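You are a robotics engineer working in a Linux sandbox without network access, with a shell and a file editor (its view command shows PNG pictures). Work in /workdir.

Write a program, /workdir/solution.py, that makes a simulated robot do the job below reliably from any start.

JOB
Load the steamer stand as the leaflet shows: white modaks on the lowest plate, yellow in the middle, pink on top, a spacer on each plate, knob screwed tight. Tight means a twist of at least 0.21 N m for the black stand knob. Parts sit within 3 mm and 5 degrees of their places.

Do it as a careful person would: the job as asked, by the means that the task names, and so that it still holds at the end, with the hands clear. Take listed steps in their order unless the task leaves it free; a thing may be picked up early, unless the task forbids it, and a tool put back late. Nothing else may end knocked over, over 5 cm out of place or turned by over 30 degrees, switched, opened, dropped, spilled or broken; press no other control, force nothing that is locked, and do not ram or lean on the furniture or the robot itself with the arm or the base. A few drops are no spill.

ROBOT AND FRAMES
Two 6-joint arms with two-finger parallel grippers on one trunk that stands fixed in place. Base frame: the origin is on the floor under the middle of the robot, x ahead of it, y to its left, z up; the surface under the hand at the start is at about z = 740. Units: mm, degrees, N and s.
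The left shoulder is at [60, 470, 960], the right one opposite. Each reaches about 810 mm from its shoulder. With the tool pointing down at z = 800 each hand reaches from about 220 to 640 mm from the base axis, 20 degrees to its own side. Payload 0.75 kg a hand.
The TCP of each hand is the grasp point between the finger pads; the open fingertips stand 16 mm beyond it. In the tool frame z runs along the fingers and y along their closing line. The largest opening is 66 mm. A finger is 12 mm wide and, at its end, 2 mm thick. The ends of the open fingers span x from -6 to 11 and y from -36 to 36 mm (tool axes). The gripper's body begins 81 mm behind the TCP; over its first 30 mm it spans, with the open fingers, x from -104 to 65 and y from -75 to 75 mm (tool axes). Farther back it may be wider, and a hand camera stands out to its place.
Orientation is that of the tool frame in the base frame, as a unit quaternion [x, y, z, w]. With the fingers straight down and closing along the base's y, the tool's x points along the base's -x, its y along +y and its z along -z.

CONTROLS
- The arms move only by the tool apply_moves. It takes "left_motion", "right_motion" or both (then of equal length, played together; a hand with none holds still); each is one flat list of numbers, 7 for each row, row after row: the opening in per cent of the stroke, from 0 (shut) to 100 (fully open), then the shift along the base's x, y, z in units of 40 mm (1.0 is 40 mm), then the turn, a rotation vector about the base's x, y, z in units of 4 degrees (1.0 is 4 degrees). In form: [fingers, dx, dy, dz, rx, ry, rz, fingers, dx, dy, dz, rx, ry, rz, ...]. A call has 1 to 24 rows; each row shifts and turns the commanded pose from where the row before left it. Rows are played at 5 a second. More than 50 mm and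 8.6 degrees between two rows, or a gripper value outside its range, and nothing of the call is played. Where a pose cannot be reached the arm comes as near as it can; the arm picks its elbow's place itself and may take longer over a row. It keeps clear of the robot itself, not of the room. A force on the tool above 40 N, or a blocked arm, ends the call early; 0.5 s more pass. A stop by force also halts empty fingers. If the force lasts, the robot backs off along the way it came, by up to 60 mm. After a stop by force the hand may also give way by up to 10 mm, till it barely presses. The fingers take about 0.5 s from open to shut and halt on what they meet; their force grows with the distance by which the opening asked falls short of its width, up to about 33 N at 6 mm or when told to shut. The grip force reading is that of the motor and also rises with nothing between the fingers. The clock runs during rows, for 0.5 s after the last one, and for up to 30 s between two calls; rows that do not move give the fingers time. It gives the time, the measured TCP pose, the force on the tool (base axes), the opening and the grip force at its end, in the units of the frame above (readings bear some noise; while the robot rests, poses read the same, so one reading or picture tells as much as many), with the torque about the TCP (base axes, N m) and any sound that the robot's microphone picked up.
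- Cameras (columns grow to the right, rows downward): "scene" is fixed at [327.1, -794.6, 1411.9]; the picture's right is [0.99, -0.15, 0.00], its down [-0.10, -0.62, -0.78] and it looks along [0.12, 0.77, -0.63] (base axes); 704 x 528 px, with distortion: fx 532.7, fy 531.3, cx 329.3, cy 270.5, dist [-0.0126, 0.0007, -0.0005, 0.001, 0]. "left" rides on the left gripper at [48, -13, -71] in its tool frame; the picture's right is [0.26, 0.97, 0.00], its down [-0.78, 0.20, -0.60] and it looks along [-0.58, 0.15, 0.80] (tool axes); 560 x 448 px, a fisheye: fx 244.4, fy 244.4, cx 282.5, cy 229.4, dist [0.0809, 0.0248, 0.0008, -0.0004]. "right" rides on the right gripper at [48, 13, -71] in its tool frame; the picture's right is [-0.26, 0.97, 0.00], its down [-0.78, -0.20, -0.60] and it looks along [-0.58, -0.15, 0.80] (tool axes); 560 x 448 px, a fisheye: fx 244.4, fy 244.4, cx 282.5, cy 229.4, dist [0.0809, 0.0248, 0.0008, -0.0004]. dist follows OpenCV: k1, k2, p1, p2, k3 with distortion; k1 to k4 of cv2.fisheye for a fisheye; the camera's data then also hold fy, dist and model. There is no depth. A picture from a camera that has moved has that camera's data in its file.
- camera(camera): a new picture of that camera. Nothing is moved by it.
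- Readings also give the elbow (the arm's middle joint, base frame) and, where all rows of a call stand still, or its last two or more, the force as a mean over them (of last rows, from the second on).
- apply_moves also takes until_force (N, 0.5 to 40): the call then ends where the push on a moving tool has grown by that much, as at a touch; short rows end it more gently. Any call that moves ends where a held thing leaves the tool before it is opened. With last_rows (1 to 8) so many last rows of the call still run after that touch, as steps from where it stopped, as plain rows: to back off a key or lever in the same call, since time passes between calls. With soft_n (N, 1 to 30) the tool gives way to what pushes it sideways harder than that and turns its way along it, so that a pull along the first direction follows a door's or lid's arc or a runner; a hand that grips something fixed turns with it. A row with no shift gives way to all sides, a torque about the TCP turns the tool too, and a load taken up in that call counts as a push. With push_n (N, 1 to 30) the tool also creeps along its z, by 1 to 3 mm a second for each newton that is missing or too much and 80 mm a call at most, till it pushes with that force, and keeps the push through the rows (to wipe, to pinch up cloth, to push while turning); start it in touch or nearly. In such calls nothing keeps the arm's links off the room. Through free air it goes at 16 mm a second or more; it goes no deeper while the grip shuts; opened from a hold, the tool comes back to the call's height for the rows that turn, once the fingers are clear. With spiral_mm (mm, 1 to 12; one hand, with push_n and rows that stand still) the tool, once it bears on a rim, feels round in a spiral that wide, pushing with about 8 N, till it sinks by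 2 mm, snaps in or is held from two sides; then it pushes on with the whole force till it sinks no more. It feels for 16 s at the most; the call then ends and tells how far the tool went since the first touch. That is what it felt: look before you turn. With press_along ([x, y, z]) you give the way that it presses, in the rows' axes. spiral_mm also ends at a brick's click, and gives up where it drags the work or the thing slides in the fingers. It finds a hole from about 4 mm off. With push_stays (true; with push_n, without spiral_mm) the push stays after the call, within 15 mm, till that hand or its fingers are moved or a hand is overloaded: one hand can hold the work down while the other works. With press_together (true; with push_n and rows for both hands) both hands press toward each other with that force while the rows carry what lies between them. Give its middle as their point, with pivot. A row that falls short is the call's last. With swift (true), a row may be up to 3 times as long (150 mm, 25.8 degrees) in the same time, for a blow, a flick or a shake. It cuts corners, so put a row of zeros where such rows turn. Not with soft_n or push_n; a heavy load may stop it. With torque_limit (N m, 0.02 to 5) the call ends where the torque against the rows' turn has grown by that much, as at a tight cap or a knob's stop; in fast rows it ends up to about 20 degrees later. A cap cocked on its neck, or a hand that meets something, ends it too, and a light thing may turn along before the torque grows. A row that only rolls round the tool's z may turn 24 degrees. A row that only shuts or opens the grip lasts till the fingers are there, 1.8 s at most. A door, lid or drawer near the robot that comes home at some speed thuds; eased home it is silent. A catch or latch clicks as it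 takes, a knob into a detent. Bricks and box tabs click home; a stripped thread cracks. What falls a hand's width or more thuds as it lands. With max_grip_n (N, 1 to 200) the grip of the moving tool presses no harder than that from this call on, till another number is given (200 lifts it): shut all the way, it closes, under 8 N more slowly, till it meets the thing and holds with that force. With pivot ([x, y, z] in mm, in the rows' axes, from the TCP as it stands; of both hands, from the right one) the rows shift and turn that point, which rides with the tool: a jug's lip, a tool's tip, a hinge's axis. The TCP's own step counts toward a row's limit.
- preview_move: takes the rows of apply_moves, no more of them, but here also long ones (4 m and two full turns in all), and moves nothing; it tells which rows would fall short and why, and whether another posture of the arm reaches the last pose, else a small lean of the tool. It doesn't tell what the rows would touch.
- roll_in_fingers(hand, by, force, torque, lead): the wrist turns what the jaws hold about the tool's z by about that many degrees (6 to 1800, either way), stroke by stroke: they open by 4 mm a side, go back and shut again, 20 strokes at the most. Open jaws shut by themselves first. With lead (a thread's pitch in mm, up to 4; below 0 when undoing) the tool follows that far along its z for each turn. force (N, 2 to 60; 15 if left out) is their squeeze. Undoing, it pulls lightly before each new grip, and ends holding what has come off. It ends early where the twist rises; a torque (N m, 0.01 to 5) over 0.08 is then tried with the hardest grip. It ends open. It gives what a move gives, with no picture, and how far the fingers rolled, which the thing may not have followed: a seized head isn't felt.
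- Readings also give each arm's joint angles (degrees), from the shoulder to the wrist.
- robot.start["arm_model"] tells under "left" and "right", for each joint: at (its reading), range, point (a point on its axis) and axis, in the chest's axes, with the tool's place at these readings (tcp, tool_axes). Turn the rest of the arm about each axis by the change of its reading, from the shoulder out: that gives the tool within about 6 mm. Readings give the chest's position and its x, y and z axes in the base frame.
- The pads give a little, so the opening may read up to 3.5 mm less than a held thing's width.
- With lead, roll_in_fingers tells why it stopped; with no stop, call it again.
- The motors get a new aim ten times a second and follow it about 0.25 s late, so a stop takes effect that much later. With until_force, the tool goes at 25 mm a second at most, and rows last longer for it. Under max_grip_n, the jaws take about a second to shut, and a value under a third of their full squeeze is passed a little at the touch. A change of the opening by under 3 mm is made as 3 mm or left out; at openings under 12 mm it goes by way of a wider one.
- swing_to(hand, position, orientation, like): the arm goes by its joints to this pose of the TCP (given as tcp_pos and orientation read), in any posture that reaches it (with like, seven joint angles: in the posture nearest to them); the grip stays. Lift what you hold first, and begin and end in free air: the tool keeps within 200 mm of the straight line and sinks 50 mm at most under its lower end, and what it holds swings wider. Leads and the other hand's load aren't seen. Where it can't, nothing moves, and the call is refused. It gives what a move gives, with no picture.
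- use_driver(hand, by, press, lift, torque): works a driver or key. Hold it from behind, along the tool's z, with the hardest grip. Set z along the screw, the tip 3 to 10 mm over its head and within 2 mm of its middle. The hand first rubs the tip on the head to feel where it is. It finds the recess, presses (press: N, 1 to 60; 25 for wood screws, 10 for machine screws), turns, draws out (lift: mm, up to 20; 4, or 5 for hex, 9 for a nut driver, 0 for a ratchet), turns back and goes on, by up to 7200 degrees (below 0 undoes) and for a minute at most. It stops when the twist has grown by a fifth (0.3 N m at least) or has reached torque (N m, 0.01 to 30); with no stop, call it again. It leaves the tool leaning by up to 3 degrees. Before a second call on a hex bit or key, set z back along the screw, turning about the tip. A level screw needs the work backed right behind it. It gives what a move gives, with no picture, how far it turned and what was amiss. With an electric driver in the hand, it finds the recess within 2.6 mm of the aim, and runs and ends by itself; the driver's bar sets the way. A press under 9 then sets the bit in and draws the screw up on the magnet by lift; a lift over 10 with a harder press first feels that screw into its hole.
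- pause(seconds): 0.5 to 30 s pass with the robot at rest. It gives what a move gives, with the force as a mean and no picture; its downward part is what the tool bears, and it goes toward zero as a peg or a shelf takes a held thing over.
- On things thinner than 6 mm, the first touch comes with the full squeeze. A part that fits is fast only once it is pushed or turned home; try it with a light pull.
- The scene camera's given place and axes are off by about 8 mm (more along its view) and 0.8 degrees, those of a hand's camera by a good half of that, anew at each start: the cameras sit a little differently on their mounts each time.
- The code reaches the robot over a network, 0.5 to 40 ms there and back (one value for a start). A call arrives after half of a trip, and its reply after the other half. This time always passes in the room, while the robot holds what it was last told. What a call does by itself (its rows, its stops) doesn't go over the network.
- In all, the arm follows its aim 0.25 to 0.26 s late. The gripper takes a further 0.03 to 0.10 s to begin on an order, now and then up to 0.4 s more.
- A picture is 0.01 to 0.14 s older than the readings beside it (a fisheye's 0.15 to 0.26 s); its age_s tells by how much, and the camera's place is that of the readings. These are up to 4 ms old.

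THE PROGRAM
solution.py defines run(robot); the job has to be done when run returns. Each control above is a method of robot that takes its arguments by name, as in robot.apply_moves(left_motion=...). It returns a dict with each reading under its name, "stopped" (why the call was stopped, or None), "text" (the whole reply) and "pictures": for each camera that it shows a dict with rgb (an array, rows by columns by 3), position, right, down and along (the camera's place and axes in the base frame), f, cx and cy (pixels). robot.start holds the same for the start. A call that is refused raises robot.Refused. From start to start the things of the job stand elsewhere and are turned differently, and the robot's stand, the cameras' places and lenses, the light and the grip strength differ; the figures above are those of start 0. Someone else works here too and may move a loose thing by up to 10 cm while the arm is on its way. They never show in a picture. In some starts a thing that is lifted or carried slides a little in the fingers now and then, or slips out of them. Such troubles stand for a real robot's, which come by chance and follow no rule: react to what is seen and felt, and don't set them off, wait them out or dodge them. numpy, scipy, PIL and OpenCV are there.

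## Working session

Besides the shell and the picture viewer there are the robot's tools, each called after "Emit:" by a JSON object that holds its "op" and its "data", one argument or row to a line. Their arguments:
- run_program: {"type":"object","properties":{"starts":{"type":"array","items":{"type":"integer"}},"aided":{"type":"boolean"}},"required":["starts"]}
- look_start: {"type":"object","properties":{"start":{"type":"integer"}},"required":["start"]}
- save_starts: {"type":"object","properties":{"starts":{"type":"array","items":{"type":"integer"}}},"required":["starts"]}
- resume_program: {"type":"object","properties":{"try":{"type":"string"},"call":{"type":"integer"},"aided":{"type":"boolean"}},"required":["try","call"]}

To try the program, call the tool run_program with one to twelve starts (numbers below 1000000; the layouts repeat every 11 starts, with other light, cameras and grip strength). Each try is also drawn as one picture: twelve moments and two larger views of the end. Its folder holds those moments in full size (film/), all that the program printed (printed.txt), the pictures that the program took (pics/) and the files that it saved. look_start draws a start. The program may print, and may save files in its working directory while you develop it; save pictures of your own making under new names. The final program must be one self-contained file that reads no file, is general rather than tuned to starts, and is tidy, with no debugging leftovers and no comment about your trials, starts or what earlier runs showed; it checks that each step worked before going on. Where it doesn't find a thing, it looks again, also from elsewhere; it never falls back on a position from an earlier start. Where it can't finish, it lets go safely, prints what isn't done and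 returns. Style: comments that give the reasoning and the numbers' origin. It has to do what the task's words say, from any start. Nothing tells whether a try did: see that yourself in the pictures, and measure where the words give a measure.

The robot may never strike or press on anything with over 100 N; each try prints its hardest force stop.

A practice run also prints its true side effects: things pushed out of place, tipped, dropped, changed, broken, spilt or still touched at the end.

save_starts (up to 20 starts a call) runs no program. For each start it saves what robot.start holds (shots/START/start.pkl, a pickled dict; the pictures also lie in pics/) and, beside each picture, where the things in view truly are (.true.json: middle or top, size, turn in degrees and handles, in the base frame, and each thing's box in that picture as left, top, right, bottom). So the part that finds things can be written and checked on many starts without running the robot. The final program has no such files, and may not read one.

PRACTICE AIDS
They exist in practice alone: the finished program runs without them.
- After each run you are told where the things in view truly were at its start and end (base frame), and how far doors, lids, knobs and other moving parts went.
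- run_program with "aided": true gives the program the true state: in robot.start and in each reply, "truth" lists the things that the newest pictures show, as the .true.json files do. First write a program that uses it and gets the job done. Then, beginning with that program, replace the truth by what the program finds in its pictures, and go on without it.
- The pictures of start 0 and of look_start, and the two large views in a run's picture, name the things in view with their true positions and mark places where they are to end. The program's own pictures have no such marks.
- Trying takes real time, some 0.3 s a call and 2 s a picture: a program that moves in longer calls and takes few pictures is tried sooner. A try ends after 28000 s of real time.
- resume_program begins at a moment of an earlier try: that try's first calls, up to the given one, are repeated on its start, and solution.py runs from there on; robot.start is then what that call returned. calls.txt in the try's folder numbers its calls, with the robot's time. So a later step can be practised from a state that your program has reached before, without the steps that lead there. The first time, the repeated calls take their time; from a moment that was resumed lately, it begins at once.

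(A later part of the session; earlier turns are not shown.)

```bash
cd /workdir; cat src/f_room.py; cat dev/z_dev.py; cat dev/e9.py
```

```text
# ------------------------------------------------------- what stands where

class Thing:
    def __init__(self, kind, p, R=np.eye(3)):
        self.kind, self.p, self.R = kind, p, R
        self.checked = True   # seen since it was last let go

    def columns(self):
        return [[*self.p[:2], radius, self.p[2] + top] for radius, top in self.kind.steps]


def refit(view, kind, p, R, prior, reach, squeeze=np.eye(3)):
    """A part's pose from a close view, given one that may be reach mm off; or None. Between the
    fingers only a plate's nearest six holes may show, and a modak's colour is lost in the shade."""
    if kind is PLATE:
        far = np.clip(reach * view.focal[0] / norm(p - view.p), 6, 16)
        fits = [fit_plate(view, p, R, prior, *way) for way in ((5, False), (min(far, 12), False), (far, True))]
        least = 5 if len(open_holes(view, p, R)) > 7 else 4
        return max((fit for fit in fits if fit and fit.holes >= least), key=lambda fit: fit.holes, default=None)
    fit = (fit_modak(view, kind, p, R, prior, reach, squeeze) if kind in MODAKS
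           else fit_solid(view, kind, p, R, prior, reach))
    least = .2 if kind in MODAKS and norm(p - view.build.tool(view.q)[0]) < 40 else .6
    return fit if fit and fit.seen > .25 and fit.share > .25 and fit.fill > least else None


class Room:
    """The two arms and what is known of the things around them."""

    # x, y, heading and tilt of the hand for views from above its half of the table; the first
    # is also where it waits. The right arm's are the mirror image.
    OVERVIEW = [(320, 400, -15, 0), (520, 400, -8, 15), (510, 150, -35, 15), (340, 110, -52, 5)]
    OVERVIEW_HEIGHT = ROD_TOP + 65
    GRID = np.arange(200., 900, 5), np.arange(-700., 700, 5)

    def __init__(self, robot):
        self.robot = robot
        self.left, self.right = self.arms = [Arm(robot, side) for side in SHOULDER]
        self.loose, self.loaded = [], []
        self.bare = 0.   # for each place of the grid, whether the bare table has been seen there
        self.whim, self.dice = 0., np.random.default_rng(0)

    def all(self, kind):
        return [thing for thing in self.loose if thing.kind is kind]

    def columns(self, *without):
        """Till the stand is found, anything may be as high as its rod."""
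        unknown = [] if self.all(STAND) else [[0, 0, 2000, ROD_TOP]]
        return unknown + [column for thing in self.loose + self.loaded if thing not in without
                          for column in thing.columns()]

    def shape(self, arm):
        carried = arm.held.kind.underside @ arm.hold[1].T + arm.hold[0] if arm.held else ()
        return hand_shape(arm.side, arm.opening, carried)

    def go(self, arm, p, R, margin=22.):
        if arm.adrift:
            arm.anchor()
        arm.sweep(route(arm, arm.joints(p, R), self.columns(), self.shape(arm), margin))

    def go_over(self, arm, x, y, heading, tilt):
        mirror = 1 if arm is self.left else -1
        self.go(arm, np.array([x, mirror * y, self.OVERVIEW_HEIGHT]), pointing(mirror * heading, tilt))

    def park(self, arm):
        """Hard pushes shift the commanded pose by a little, so it is set anew here."""
        self.go_over(arm, *self.OVERVIEW[0])
        arm.anchor()

    def overview(self, arm, shift=(0, 0, 0, 0)):
        views = []
        for place in self.OVERVIEW:
            self.go_over(arm, *np.add(place, shift))
            views.append(arm.look())
        return views

    def note(self, view):
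        """Brings the map up to date: drops what the view shows to be gone, adds what it shows."""
        view.place()
        self.bare = np.maximum(self.bare, view.plan(view.colours['table'], *self.GRID, TABLE))
        for thing in list(self.loose):
            inside = thing.p + thing.kind.middle + ring(.6 * thing.kind.radius, 0, 12)
            inside = inside[view.shows(inside)]
            if (len(inside) > 5 and norm((thing.p - view.p)[:2]) < 400
                    and sample(view.ground(thing.kind), view.project(inside)).mean() > .4):
                self.loose.remove(thing)
        stack = [column for thing in self.loaded for column in thing.columns()]
        for kind in KINDS:
            for fit in detect(view, kind):
                p, R = fit.pose()
                clash = [thing for thing in self.loose
                         if norm((thing.p - p)[:2]) < .8 * (thing.kind.radius + kind.radius)]
                if (gap(np.linspace(view.p, p + kind.middle, 40), stack) < 0
                        or any(KINDS.index(thing.kind) < min(KINDS.index(kind), 2) for thing in clash)):
                    continue
                thing = next((thing for thing in clash if thing.kind is kind), Thing(kind, p))
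                thing.p, thing.R = at_height(p, kind.floor), rz(bearing(R[:, 0]))
                self.loose = [other for other in self.loose if other not in clash] + [thing]

    def search(self, arm, shift=(0, 0, 0, 0)):
        for view in self.overview(arm, shift):
            self.note(view)

    def find(self, arm, kind, wanted=1):
        """The loose parts of a kind; if too few are known, it looks from two sets of places."""
        for shift in (0, 0, 0, 0), (-25, 50, 30, 0):
            if len(self.all(kind)) < wanted:
                self.search(arm, shift)
        if not self.all(kind):
            raise Trouble(f'no {kind.name} is in sight')
        return self.all(kind)

    # The readings put a hand centimetres off its true place, so both arms are first calibrated
    # on the plates, whose holes give a full pose in every view.

    def calibrate(self, survey, view):
        view.place()
        known = sum(other.build is view.build for other in survey.views) > 2
        for p, R in plate_candidates(view, view.p, 520, TABLE + np.array([0] if known else [-30, 0, 30])):
            fit = fit_plate(view, p, R, spread(30, 30, 30, 6, 6, 10))
            if fit and fit.holes >= 16:
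                survey.add(fit)
        if view in survey.views:
            survey.solve(3)
            survey.split_moved(view)

    def vantage(self, arm, place, distance, heading, tilt, roll):
        """A hand pose that has a place in view above the fingers, leaning further if need be."""
        lens_p, lens_R = arm.build.lens()
        for more in range(0, 45, 5):
            R = pointing(bearing(place - SHOULDER[arm.side]) + heading * (1 - more / 50), tilt + more, roll)
            p = place - (distance + 2 * more) * unit(R @ lens_R @ [0, -.3, 1]) - R @ lens_p
            if strain(arm.build.joints(p, R)) < .8 and gap(self.shape(arm) @ R.T + p, self.columns()) > 35:
                return p, R
        return None

    def survey(self):
        survey, views = Survey([arm.build for arm in self.arms]), []
        for arm in self.arms:
            self.park(arm)
        for arm in self.arms:
            arm.build.balance = arm.build.balance * white_balance(arm.look())
            views += self.overview(arm)
            self.park(arm)
            fingers = fit_fingers(views[-4:])
            if fingers:
                survey.fingers[arm.build] = fingers
            for view in views[-4:]:
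                self.calibrate(survey, view)
        for view in views:
            self.note(view)
        if not survey.marks:
            raise Trouble('no plate is in sight')
        for arm in self.arms:
            wanted = [(0, 230, 0, 10, 0), (0, 220, 35, 35, 0), (0, 220, -35, 35, 0),
                      (0, 240, 0, 15, 90), (0, 240, 0, 15, -90), (0, 240, 0, 20, 150)]
            for rank, *wish in wanted + [(1, 200, 0, 30, 0), (2, 200, 0, 30, 0)] * (arm is self.left):
                plates = sorted((plate.p for plate in self.all(PLATE)), key=lambda p: norm(p - SHOULDER[arm.side]))
                pose = rank < len(plates) and self.vantage(arm, plates[rank], *wish)
                if pose:
                    self.go(arm, *pose, 35)
                    views.append(arm.look())
                    self.calibrate(survey, views[-1])
                    self.note(views[-1])
            self.park(arm)
        self.loose, self.bare = [], 0.
        for view in views:
            self.note(view)


# ================================================================= development only
import resource, pickle, base64, sys, time, traceback, zlib
np.set_printoptions(precision=1, suppress=True, linewidth=220)
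class Dev:
    moves = []
    log, calls, clock, truth, gauge, job, fits = [], 0, 0, [], None, None, []
class Proxy:
    def __init__(s, r): s.r, s.start, s.Refused = r, r.start, r.Refused
    def __getattr__(s, name):
        def call(**k):
            Dev.calls += 1
            rep = getattr(s.r, name)(**k); Dev.clock = rep.get('clock', Dev.clock); Dev.last = rep
            if 'truth' in rep: t = rep['truth']; Dev.truth = t if isinstance(t, list) else sum(t.values(), [])
            extra = [l for l in rep['text'].split('\n') if l.strip() and not l.startswith(('left', 'right', 'chest', 'clock', 'truth'))]
            if name != 'camera' and extra: say('  !!', name, [l[:200] for l in extra[:6]])
            return rep
        return call
TRACE = open('trace.txt', 'w')
def say(*a): print(f'[{Dev.calls} {Dev.clock:.0f}s]', *a, file=TRACE, flush=True)
def caller(n=2):
    f = sys._getframe(n); out = []
    while f and len(out) < 2:
        if f.f_code.co_name not in ('wrapped', '<listcomp>', 'refit_'): out.append(f.f_code.co_name)
        f = f.f_back
    return '<'.join(out)
def true_near(kind, p):
    if Dev.gauge is None or not Dev.truth: return ''
    w = 'foot' if kind is STAND else kind.name
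    T = [(rz(Dev.gauge[0]) @ np.array(t['centre'], float) + Dev.gauge[1] - UP * t['size'][2] / 2, t) for t in Dev.truth if w in t['name']]
    if not T: return ''
    c, t = min(T, key=lambda ct: norm(ct[0] - p)); return f'| est-true {p - c} tilt {t.get("tilt")}'
_look = Arm.look
def look(s):
    v = _look(s); v.n = Dev.calls; pic = dict(Dev.last['pictures'][s.side]); pic['rgb'] = None
    Dev.log.append(dict(n=v.n, tag=caller(), side=s.side, pic=pic, q=s.q.copy(), opening=s.opening, build=dict(s.build.__dict__, x=s.build.x.copy()), truth=Dev.truth)); return v
Arm.look = look
_Survey = Survey
def Survey(b):
    Dev.survey = _Survey(b); return Dev.survey
_refit = refit
def refit_(view, kind, p, R, prior, reach, *a):
    f = _refit(view, kind, p, R, prior, reach, *a); Dev.fits.append((view.n, kind.name, p, R, prior, reach, caller()))
    if not f: say('  ', caller(), kind.name, 'NO FIT', p, true_near(kind, p)); return f
    q, Q = f.pose(); d = np.r_[q - p, rotvec(Q @ R.T)]
    say('  ', caller(), kind.name, q, 'lean %.1f' % lean(Q), 'd', d, f'holes {f.holes}' if kind is PLATE else f'seen {f.seen:.2f} share {f.share:.2f} fill {f.fill:.2f}', *(['hold', f.in_tool()[0]] if 'hold' in caller() else []), true_near(kind, q)); return f
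refit = refit_
_settle = Arm.settle
def settle(s, p, R, tolerance=(.7, 1.5, 1., 2.), point=np.zeros(3), tries=8):
    n = Dev.calls; ok = _settle(s, p, R, tolerance, point, tries); say('   settle', ok, Dev.calls - n, s.miss(p, R, point)); return ok
Arm.settle = settle
_sink = Arm.sink
def sink(s, d, *a):
    z = s.pose()[0]; _sink(s, d, *a); say('   sink %.1f' % d, *a, s.pose()[0] - z, 'F', s.reply[s.side + '_contact_force'])
Arm.sink = sink
_roll = Arm.roll
def roll(s, to, pace, *a, **k):
    r = _roll(s, to, pace, *a, **k); say('   roll %.0f' % to, '%.1f' % s.q[5], s.pose()[0], 'M', s.reply[s.side + '_moment'][2], '%.2f' % r, s.opening); return r
Arm.roll = roll
_follow = Arm.follow
def follow(s, path, free=True, **k):
    q0, bias = s.q.copy(), s.bias.copy(); _follow(s, path, free, **k); Dev.moves.append((Dev.calls, s.side, caller(), free, q0, np.array(path[-2:]), len(path), s.q.copy(), bias, s.payload))
Arm.follow = follow
_fingers = Arm.fingers
def fingers(s, width, *a, **k):
    w = _fingers(s, width, *a, **k)
    if width < 34: say('   shut', w, s.reply[s.side + '_gripper_force'], 'q', s.q.round())
    return w
Arm.fingers = fingers
_sight_rod = Job.sight_rod
def sight_rod(s, view):
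    p = s.all(STAND)[0].p; r = _sight_rod(s, view); ac = np.cross(UP, unit(at_height(p - view.p, 0))); say('   rod', None if r is None else '%.2f at %.0f' % ((r - p) @ ac, bearing(ac))); return r
Job.sight_rod = sight_rod
def true_cup(thing):
    try:
        W = lambda t: rz(Dev.gauge[0]) @ np.array(t['centre'], float) + Dev.gauge[1]
        m = min((t for t in Dev.truth if 'modak' in t['name']), key=lambda t: norm(W(t) - thing.p - 20 * UP)); P = min((t for t in Dev.truth if 'plate' in t['name']), key=lambda t: norm(W(t) - thing.p))
        d = (np.array(m['centre'], float) - P['centre']) @ rz(bearing(Dev.job.top_plate().R[:, 0]) + wrap(P['yaw'] + 45 - bearing(Dev.job.top_plate().R[:, 0]), 90)); d = d - [0, 0, 10]
        return f"TRUE {min(d - CUPS, key=norm)} tilt {m['tilt']}"
    except Exception as e: return ''
def traced(name):
    f = getattr(Job, name)
    def wrapped(s, *a, **k):
        say(name, *[getattr(x, 'name', None) or getattr(x, 'side', None) or (f'{x.kind.name} {x.p}' if isinstance(x, Thing) else ('h%.0f t%.0f' % (bearing(np.cross(x[:, 1], UP)), 180 - lean(x)) if np.shape(x) == (3, 3) else '')) for x in a])
        r = f(s, *a, **k)
        if isinstance(r, (np.ndarray, float)): say(' ->', name, r)
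        if name in ('carry_modak', 'check_modak'): P = s.top_plate(); say(' -> placed', min((a[0].p - P.p) @ P.R - CUPS, key=norm), a[0].checked, true_cup(a[0]))
        return r
    setattr(Job, name, wrapped)
for name in 'draw_in enter bring_stand thread fill carry_modak take set_aside locate_rod search set_knob tighten knob_height recover check_modak'.split():
    if hasattr(Job, name): traced(name)
def show_map(job):
    for kind in KINDS: say('map', kind.name, len(job.all(kind)), *[t.p[:2].round() for t in job.all(kind)])
def set_gauge(job, truth):
    M = np.array([t.p[:2] for t in job.all(PLATE)]); P = [t['centre'] for t in truth if 'plate' in t['name']]
    if len(M) < 2 or not P: return
    T = np.array([min(P, key=lambda c: norm(m - c[:2]))[:2] for m in M], float); a, b = T - T.mean(0), M - M.mean(0)
    ang = np.degrees(np.arctan2((a[:, 0] * b[:, 1] - a[:, 1] * b[:, 0]).sum(), (a * b).sum())); Dev.gauge = (ang, np.r_[M.mean(0), 0] - rz(ang) @ np.r_[T.mean(0), 0]); say('gauge %.2f' % ang, Dev.gauge[1])
def checkpoint(job, step):
    pack = lambda t: t and (t.kind.name, t.p, t.R)
    st = dict(bare=job.bare > .5, step=step, calls=Dev.calls, gauge=Dev.gauge, loose=[pack(t) for t in job.loose], loaded=[pack(t) for t in job.loaded],
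              arms=[dict({k: v for k, v in a.__dict__.items() if k not in ('robot', 'reply', 'build', 'held', 'origin')}, build=a.build.__dict__, held=pack(a.held)) for a in job.arms])
    open(f'state_{step}.py', 'w').write('STATE = %r\n' % base64.b64encode(pickle.dumps(st))); say('CHECKPOINT', step, 'MB', resource.getrusage(0).ru_maxrss // 1024, 'cpu %.0f' % time.process_time()); dev_save()
def restore(robot, text):
    st = pickle.loads(base64.b64decode(text)); K = {k.name: k for k in KINDS}; un = lambda t: t and Thing(K[t[0]], t[1], t[2])
    job = Job.__new__(Job); job.robot = robot; job.whim, job.dice = 0., np.random.default_rng(0); job.loose, job.loaded, job.bare, job.arms = [un(t) for t in st['loose']], [un(t) for t in st['loaded']], st['bare'].astype(np.float32), []
    Dev.calls, Dev.gauge = st['calls'], st['gauge']; rep = robot.start if 'left_opening' in robot.start and 'left_joint angles' in robot.start else robot.pause(seconds=.5)
    for d in st['arms']:
        a = Arm.__new__(Arm); a.__dict__.update(d); a.robot = robot; a.build = Build.__new__(Build); a.build.__dict__.update(d['build']); a.held = un(d['held']); a.adrift = d.get('adrift', False); a.note(rep); job.arms.append(a)
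    job.left, job.right = job.arms; return job, st['step']
def dev_save(): pickle.dump(dict(log=Dev.log, fits=Dev.fits, moves=Dev.moves), open('log.pkl', 'wb'))
def run(robot):
    robot = Proxy(robot); job, first = restore(robot, STATE) if robot.start['clock'] > 1 else (Job(robot), 0); Dev.job = job
    def logged(step):
        def f(*a):
            try: return step(*a)
            except Trouble as e: say('TROUBLE', e); print(Dev.calls, str(e)[:70]); robot.camera(camera='scene'); dev_save(); raise
        return f
    job.recover = logged(job.recover)
    try:
        for k, (name, step, *a) in list(enumerate(job.steps()))[first:LAST]:
            job.attempt(logged(step), *a)
            if k == 0:
                show_map(job); set_gauge(job, sum((e['truth'] for e in Dev.log), []))
                S = Dev.survey; say('chi', np.percentile([f.chi for L in S.views.values() for m, f in L], [50, 75, 90, 100]), len(S.marks), [a.build in S.fingers for a in job.arms], *[a.build.x for a in job.arms]); del S, Dev.survey
            checkpoint(job, k + 1)
    except Exception: traceback.print_exc(file=TRACE); print('FAILED', traceback.format_exc().split('\n')[-2]); robot.camera(camera='scene')
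    finally: dev_save(); TRACE.flush()
LAST = 99
```

```bash
cd /workdir; grep -h "TROUBLE" runs/*/trace.txt | sed 's/^\[[^]]*\] //' | cut -c1-90 | sed 's/[0-9.-]\+/N/g' | sort | uniq -c | sort -rn | head -40; echo; grep -n -B8 "stopped: " runs/0[2-4]*/trace.txt | grep -E "TROUBLE|take|carry|enter" | cut -c1-220
```

```text
     20 TROUBLE the white modak is not where it was
     19 TROUBLE no plate is within reach
     18 TROUBLE no white modak is within reach
     15 TROUBLE the plate is not where it was
     14 TROUBLE the rod is not where it was
     10 TROUBLE the white modak is not in the fingers as it should be
     10 TROUBLE the left arm was stopped: stopped in row N (left hand): the held thing left the to
     10 TROUBLE no white modak is in sight
     10 TROUBLE no stand is in sight
      9 TROUBLE the spacer is not where it was
      9 TROUBLE the right arm cannot reach [N  N N]
      9 TROUBLE no knob is in sight
      8 TROUBLE the pink modak is not in the fingers as it should be
      6 TROUBLE the plate is not in the fingers as it should be
      5 TROUBLE the yellow modak is not where it was
      5 TROUBLE the right arm was stopped: stopped in row N (right hand): the held thing left the 
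      5 TROUBLE the left arm cannot reach [N N N]
      5 TROUBLE the knob has left the fingers
      4 TROUBLE the yellow modak is not in the fingers as it should be
      3 TROUBLE the spacer is not in the fingers as it should be
      3 TROUBLE the pink modak is not where it was
      3 TROUBLE the fingers did not shut on the knob
      2 TROUBLE the spacer does not go on the rod
      2 TROUBLE the hand does not get to the yellow modak
      2 TROUBLE the hand does not get to the pink modak
      2 TROUBLE the hand does not get to the knob
      1 TROUBLE the stand is not where it was
      1 TROUBLE the stand is not in its place
      1 TROUBLE the right arm finds no free way
      1 TROUBLE the plate sticks on the rod
      1 TROUBLE the left arm was stopped: stopped in row N (left hand): the held thing left the t
      1 TROUBLE the knob does not sit on the rod
      1 TROUBLE a yellow modak does not stay in its place

runs/021_start1/trace.txt-32-[101 263s]    sight<take plate [477.6 101.8 740. ] lean 0.2 d [-0.2 -0.1 -0.1  0.1 -0.2  0.1] holes 17 | est-true [ 0.  -0.2 -0. ] tilt 0
runs/021_start1/trace.txt-34-[107 272s]    sight<take plate [477.2 101.6 740.3] lean 0.1 d [-0.4 -0.2  0.3  0.1  0.1 -0. ] holes 7 | est-true [-0.4 -0.5  0.3] tilt 0
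runs/021_start1/trace.txt-36-[112 278s]    sight<take plate [477.4 101.7 739.9] lean 0.2 d [ 0.2  0.1 -0.3  0.  -0.1  0.1] holes 7 | est-true [-0.2 -0.4 -0.1] tilt 0
runs/021_start1/trace.txt-38-[115 283s]    check_hold<take plate [475.7 105.4 785. ] lean 0.7 d [-0.3  0.3  0.1 -0.1 -0.1  0.1] holes 6 hold [15.3  0.2 16.1] | est-true [ 0.1  0.3 -0. ] tilt 1
runs/021_start1/trace.txt:40:[116 286s] TROUBLE the left arm was stopped: stopped in row 6 (left hand): the held thing left the tool; the commanded pose is now the measured one
runs/021_start7/trace.txt-360-[474 1011s] take left plate [690.2 225.5 740. ] h3 t52
runs/021_start7/trace.txt-361-[478 1020s]    sight<take plate [689.7 224.8 740. ] lean 0.2 d [-0.5 -0.8 -0.  -0.2 -0.1 -0.1] holes 15 | est-true [-0.2 -0.4 -0. ] tilt 0
runs/021_start7/trace.txt-363-[484 1030s]    sight<take plate [689.3 224.9 739.3] lean 0.2 d [-0.5  0.1 -0.6  0.2  0.3  0.1] holes 9 | est-true [-0.6 -0.3 -0.7] tilt 0
runs/021_start7/trace.txt:366:[486 1035s] TROUBLE the left arm was stopped: stopped in row 8 (left hand): the held thing left the tool; the commanded pose is now the measured one
runs/025_start7/trace.txt-22-[77 209s] take left plate [425.9 214.8 740. ] h27 t52
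runs/025_start7/trace.txt-23-[81 219s]    sight<take plate [425.2 214.2 739.6] lean 0.0 d [-0.7 -0.6 -0.4 -0.   0.  -0. ] holes 17 | est-true [-0.6 -0.4 -0.4] tilt 0
runs/025_start7/trace.txt-25-[84 224s]    sight<take plate [425.  213.7 739.8] lean 0.0 d [-0.2 -0.4  0.2  0.1  0.   0.1] holes 11 | est-true [-0.8 -0.8 -0.2] tilt 0
runs/025_start7/trace.txt:28:[86 230s] TROUBLE the left arm was stopped: stopped in row 7 (left hand): the held thing left the tool; the commanded pose is now the measured one
runs/025_start7/trace.txt-254-[452 1084s] take left plate [778.2 422.8 740. ] h-17 t52
runs/025_start7/trace.txt-255-[456 1094s]    sight<take plate [777.2 424.7 739.8] lean 0.1 d [-1.1  1.9 -0.2  0.1  0.1  0.2] holes 14 | est-true [-1.5  1.4 -0.2] tilt 0
runs/025_start7/trace.txt-257-[461 1103s]    sight<take plate [777.8 423.7 740. ] lean 0.1 d [ 0.6 -1.   0.2 -0.  -0.1 -0.1] holes 8 | est-true [-0.9  0.4  0. ] tilt 0
runs/025_start7/trace.txt:260:[463 1109s] TROUBLE the left arm was stopped: stopped in row 7 (left hand): the held thing left the tool; the commanded pose is now the measured one
runs/026_start10/trace.txt-222-[371 804s] take left plate [678.6 411.1 740. ] h-36 t52
runs/026_start10/trace.txt-223-[375 813s]    sight<take plate [678.7 411.3 740.3] lean 0.1 d [ 0.1  0.2  0.3 -0.1  0.  -0. ] holes 17 | est-true [0.1 0.5 0.3] tilt 0
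runs/026_start10/trace.txt-225-[378 818s]    sight<take plate [678.6 411.6 740.1] lean 0.0 d [-0.1  0.3 -0.2  0.1 -0.   0. ] holes 11 | est-true [-0.   0.8  0.1] tilt 0
runs/026_start10/trace.txt:228:[380 823s] TROUBLE the left arm was stopped: stopped in row 11 (left hand): the held thing left the tool; the commanded pose is now the measured one
runs/027_start17/trace.txt-167-[318 698s] take left spacer [381.6 210.7 740. ] h85 t52
runs/027_start17/trace.txt-168-[322 710s]    sight<take spacer [381.9 210.8 739.6] lean 0.1 d [ 0.3  0.2 -0.4  0.1  0.   1.9] seen 1.00 share 0.67 fill 0.99 | est-true [-0.2 -1.  -0.4] tilt 0
runs/027_start17/trace.txt-170-[325 715s]    sight<take spacer [381.6 211.8 738.8] lean 0.1 d [-0.3  1.  -0.7  0.   0.1  0.5] seen 1.00 share 0.94 fill 1.00 | est-true [-0.5 -0.  -1.2] tilt 0
runs/027_start17/trace.txt:173:[327 719s] TROUBLE the left arm was stopped: stopped in row 7 (left hand): the held thing left the tool; the commanded pose is now the measured one
runs/027_start18/trace.txt-33-[120 306s] take left plate [426.7 213.5 740. ] h27 t52
runs/027_start18/trace.txt-34-[124 316s]    sight<take plate [425.8 214.  739.8] lean 0.1 d [-0.9  0.5 -0.2  0.  -0.1  0.1] holes 17 | est-true [-0.2  0.1 -0.2] tilt 0
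runs/027_start18/trace.txt-36-[128 322s]    sight<take plate [425.6 213.6 740. ] lean 0.1 d [-0.2 -0.3  0.2  0.1  0.   0. ] holes 13 | est-true [-0.4 -0.2 -0. ] tilt 0
runs/027_start18/trace.txt:39:[130 327s] TROUBLE the left arm was stopped: stopped in row 7 (left hand): the held thing left the tool; the commanded pose is now the measured one
runs/029_start26/trace.txt-29-[102 264s] take left plate [420.3 141.2 740.1] h20 t52
runs/029_start26/trace.txt-30-[106 273s]    sight<take plate [419.5 141.1 739.6] lean 0.1 d [-0.8 -0.2 -0.5  0.   0.   0. ] holes 15 | est-true [-0.9 -0.4 -0.4] tilt 0
runs/029_start26/trace.txt-32-[109 278s]    sight<take plate [419.6 140.6 739.9] lean 0.1 d [ 0.1 -0.4  0.3  0.  -0.   0. ] holes 11 | est-true [-0.8 -0.8 -0.1] tilt 0
runs/029_start26/trace.txt:35:[111 283s] TROUBLE the left arm was stopped: stopped in row 6 (left hand): the held thing left the tool; the commanded pose is now the measured one
runs/029_start27/trace.txt-20-[74 195s] take left plate [513.  245.8 740. ] h15 t52
runs/029_start27/trace.txt-21-[78 204s]    sight<take plate [512.8 245.6 739.7] lean 0.1 d [-0.2 -0.1 -0.3 -0.  -0.1 -0. ] holes 17 | est-true [ 0.5  0.  -0.3] tilt 0
runs/029_start27/trace.txt-23-[81 209s]    sight<take plate [512.6 245.4 739.4] lean 0.1 d [-0.2 -0.2 -0.3 -0.1  0.2  0. ] holes 12 | est-true [ 0.3 -0.2 -0.6] tilt 0
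runs/029_start27/trace.txt:26:[83 214s] TROUBLE the left arm was stopped: stopped in row 7 (left hand): the held thing left the tool; the commanded pose is now the measured one
runs/030_start33/trace.txt-205-[416 860s] take left plate [675.2 384.2 740. ] h-35 t52
runs/030_start33/trace.txt-206-[420 868s]    sight<take plate [675.8 384.  740.4] lean 0.2 d [ 0.6 -0.2  0.4 -0.2 -0.1 -0.2] holes 18 
runs/030_start33/trace.txt-208-[423 873s]    sight<take plate [675.  384.5 739.9] lean 0.1 d [-0.8  0.6 -0.5  0.3  0.1  0.1] holes 8 
runs/030_start33/trace.txt:211:[425 878s] TROUBLE the left arm was stopped: stopped in row 8 (left hand): the held thing left the tool; the commanded pose is now the measured one
runs/034_start58/trace.txt-134-[268 589s] take left plate [627.  383.7 740. ] h-55 t52
runs/034_start58/trace.txt-135-[272 597s]    sight<take plate [627.2 384.7 740.4] lean 0.1 d [ 0.3  0.9  0.4 -0.1 -0.   0. ] holes 18 
runs/034_start58/trace.txt-137-[276 604s]    sight<take plate [627.3 384.9 740.4] lean 0.2 d [ 0.1  0.3  0.1  0.1 -0.2  0.4] holes 13 
runs/034_start58/trace.txt-139-[279 609s]    check_hold<take plate [625.9 384.9 784.3] lean 0.3 d [ 0.2 -0.   0.  -0.1 -0.2 -0.8] holes 17 hold [17.1  0.1 14.9] 
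runs/034_start58/trace.txt:141:[280 612s] TROUBLE the left arm was stopped: stopped in row 5 (left hand): the held thing left the tool; the commanded pose is now the measured one
```

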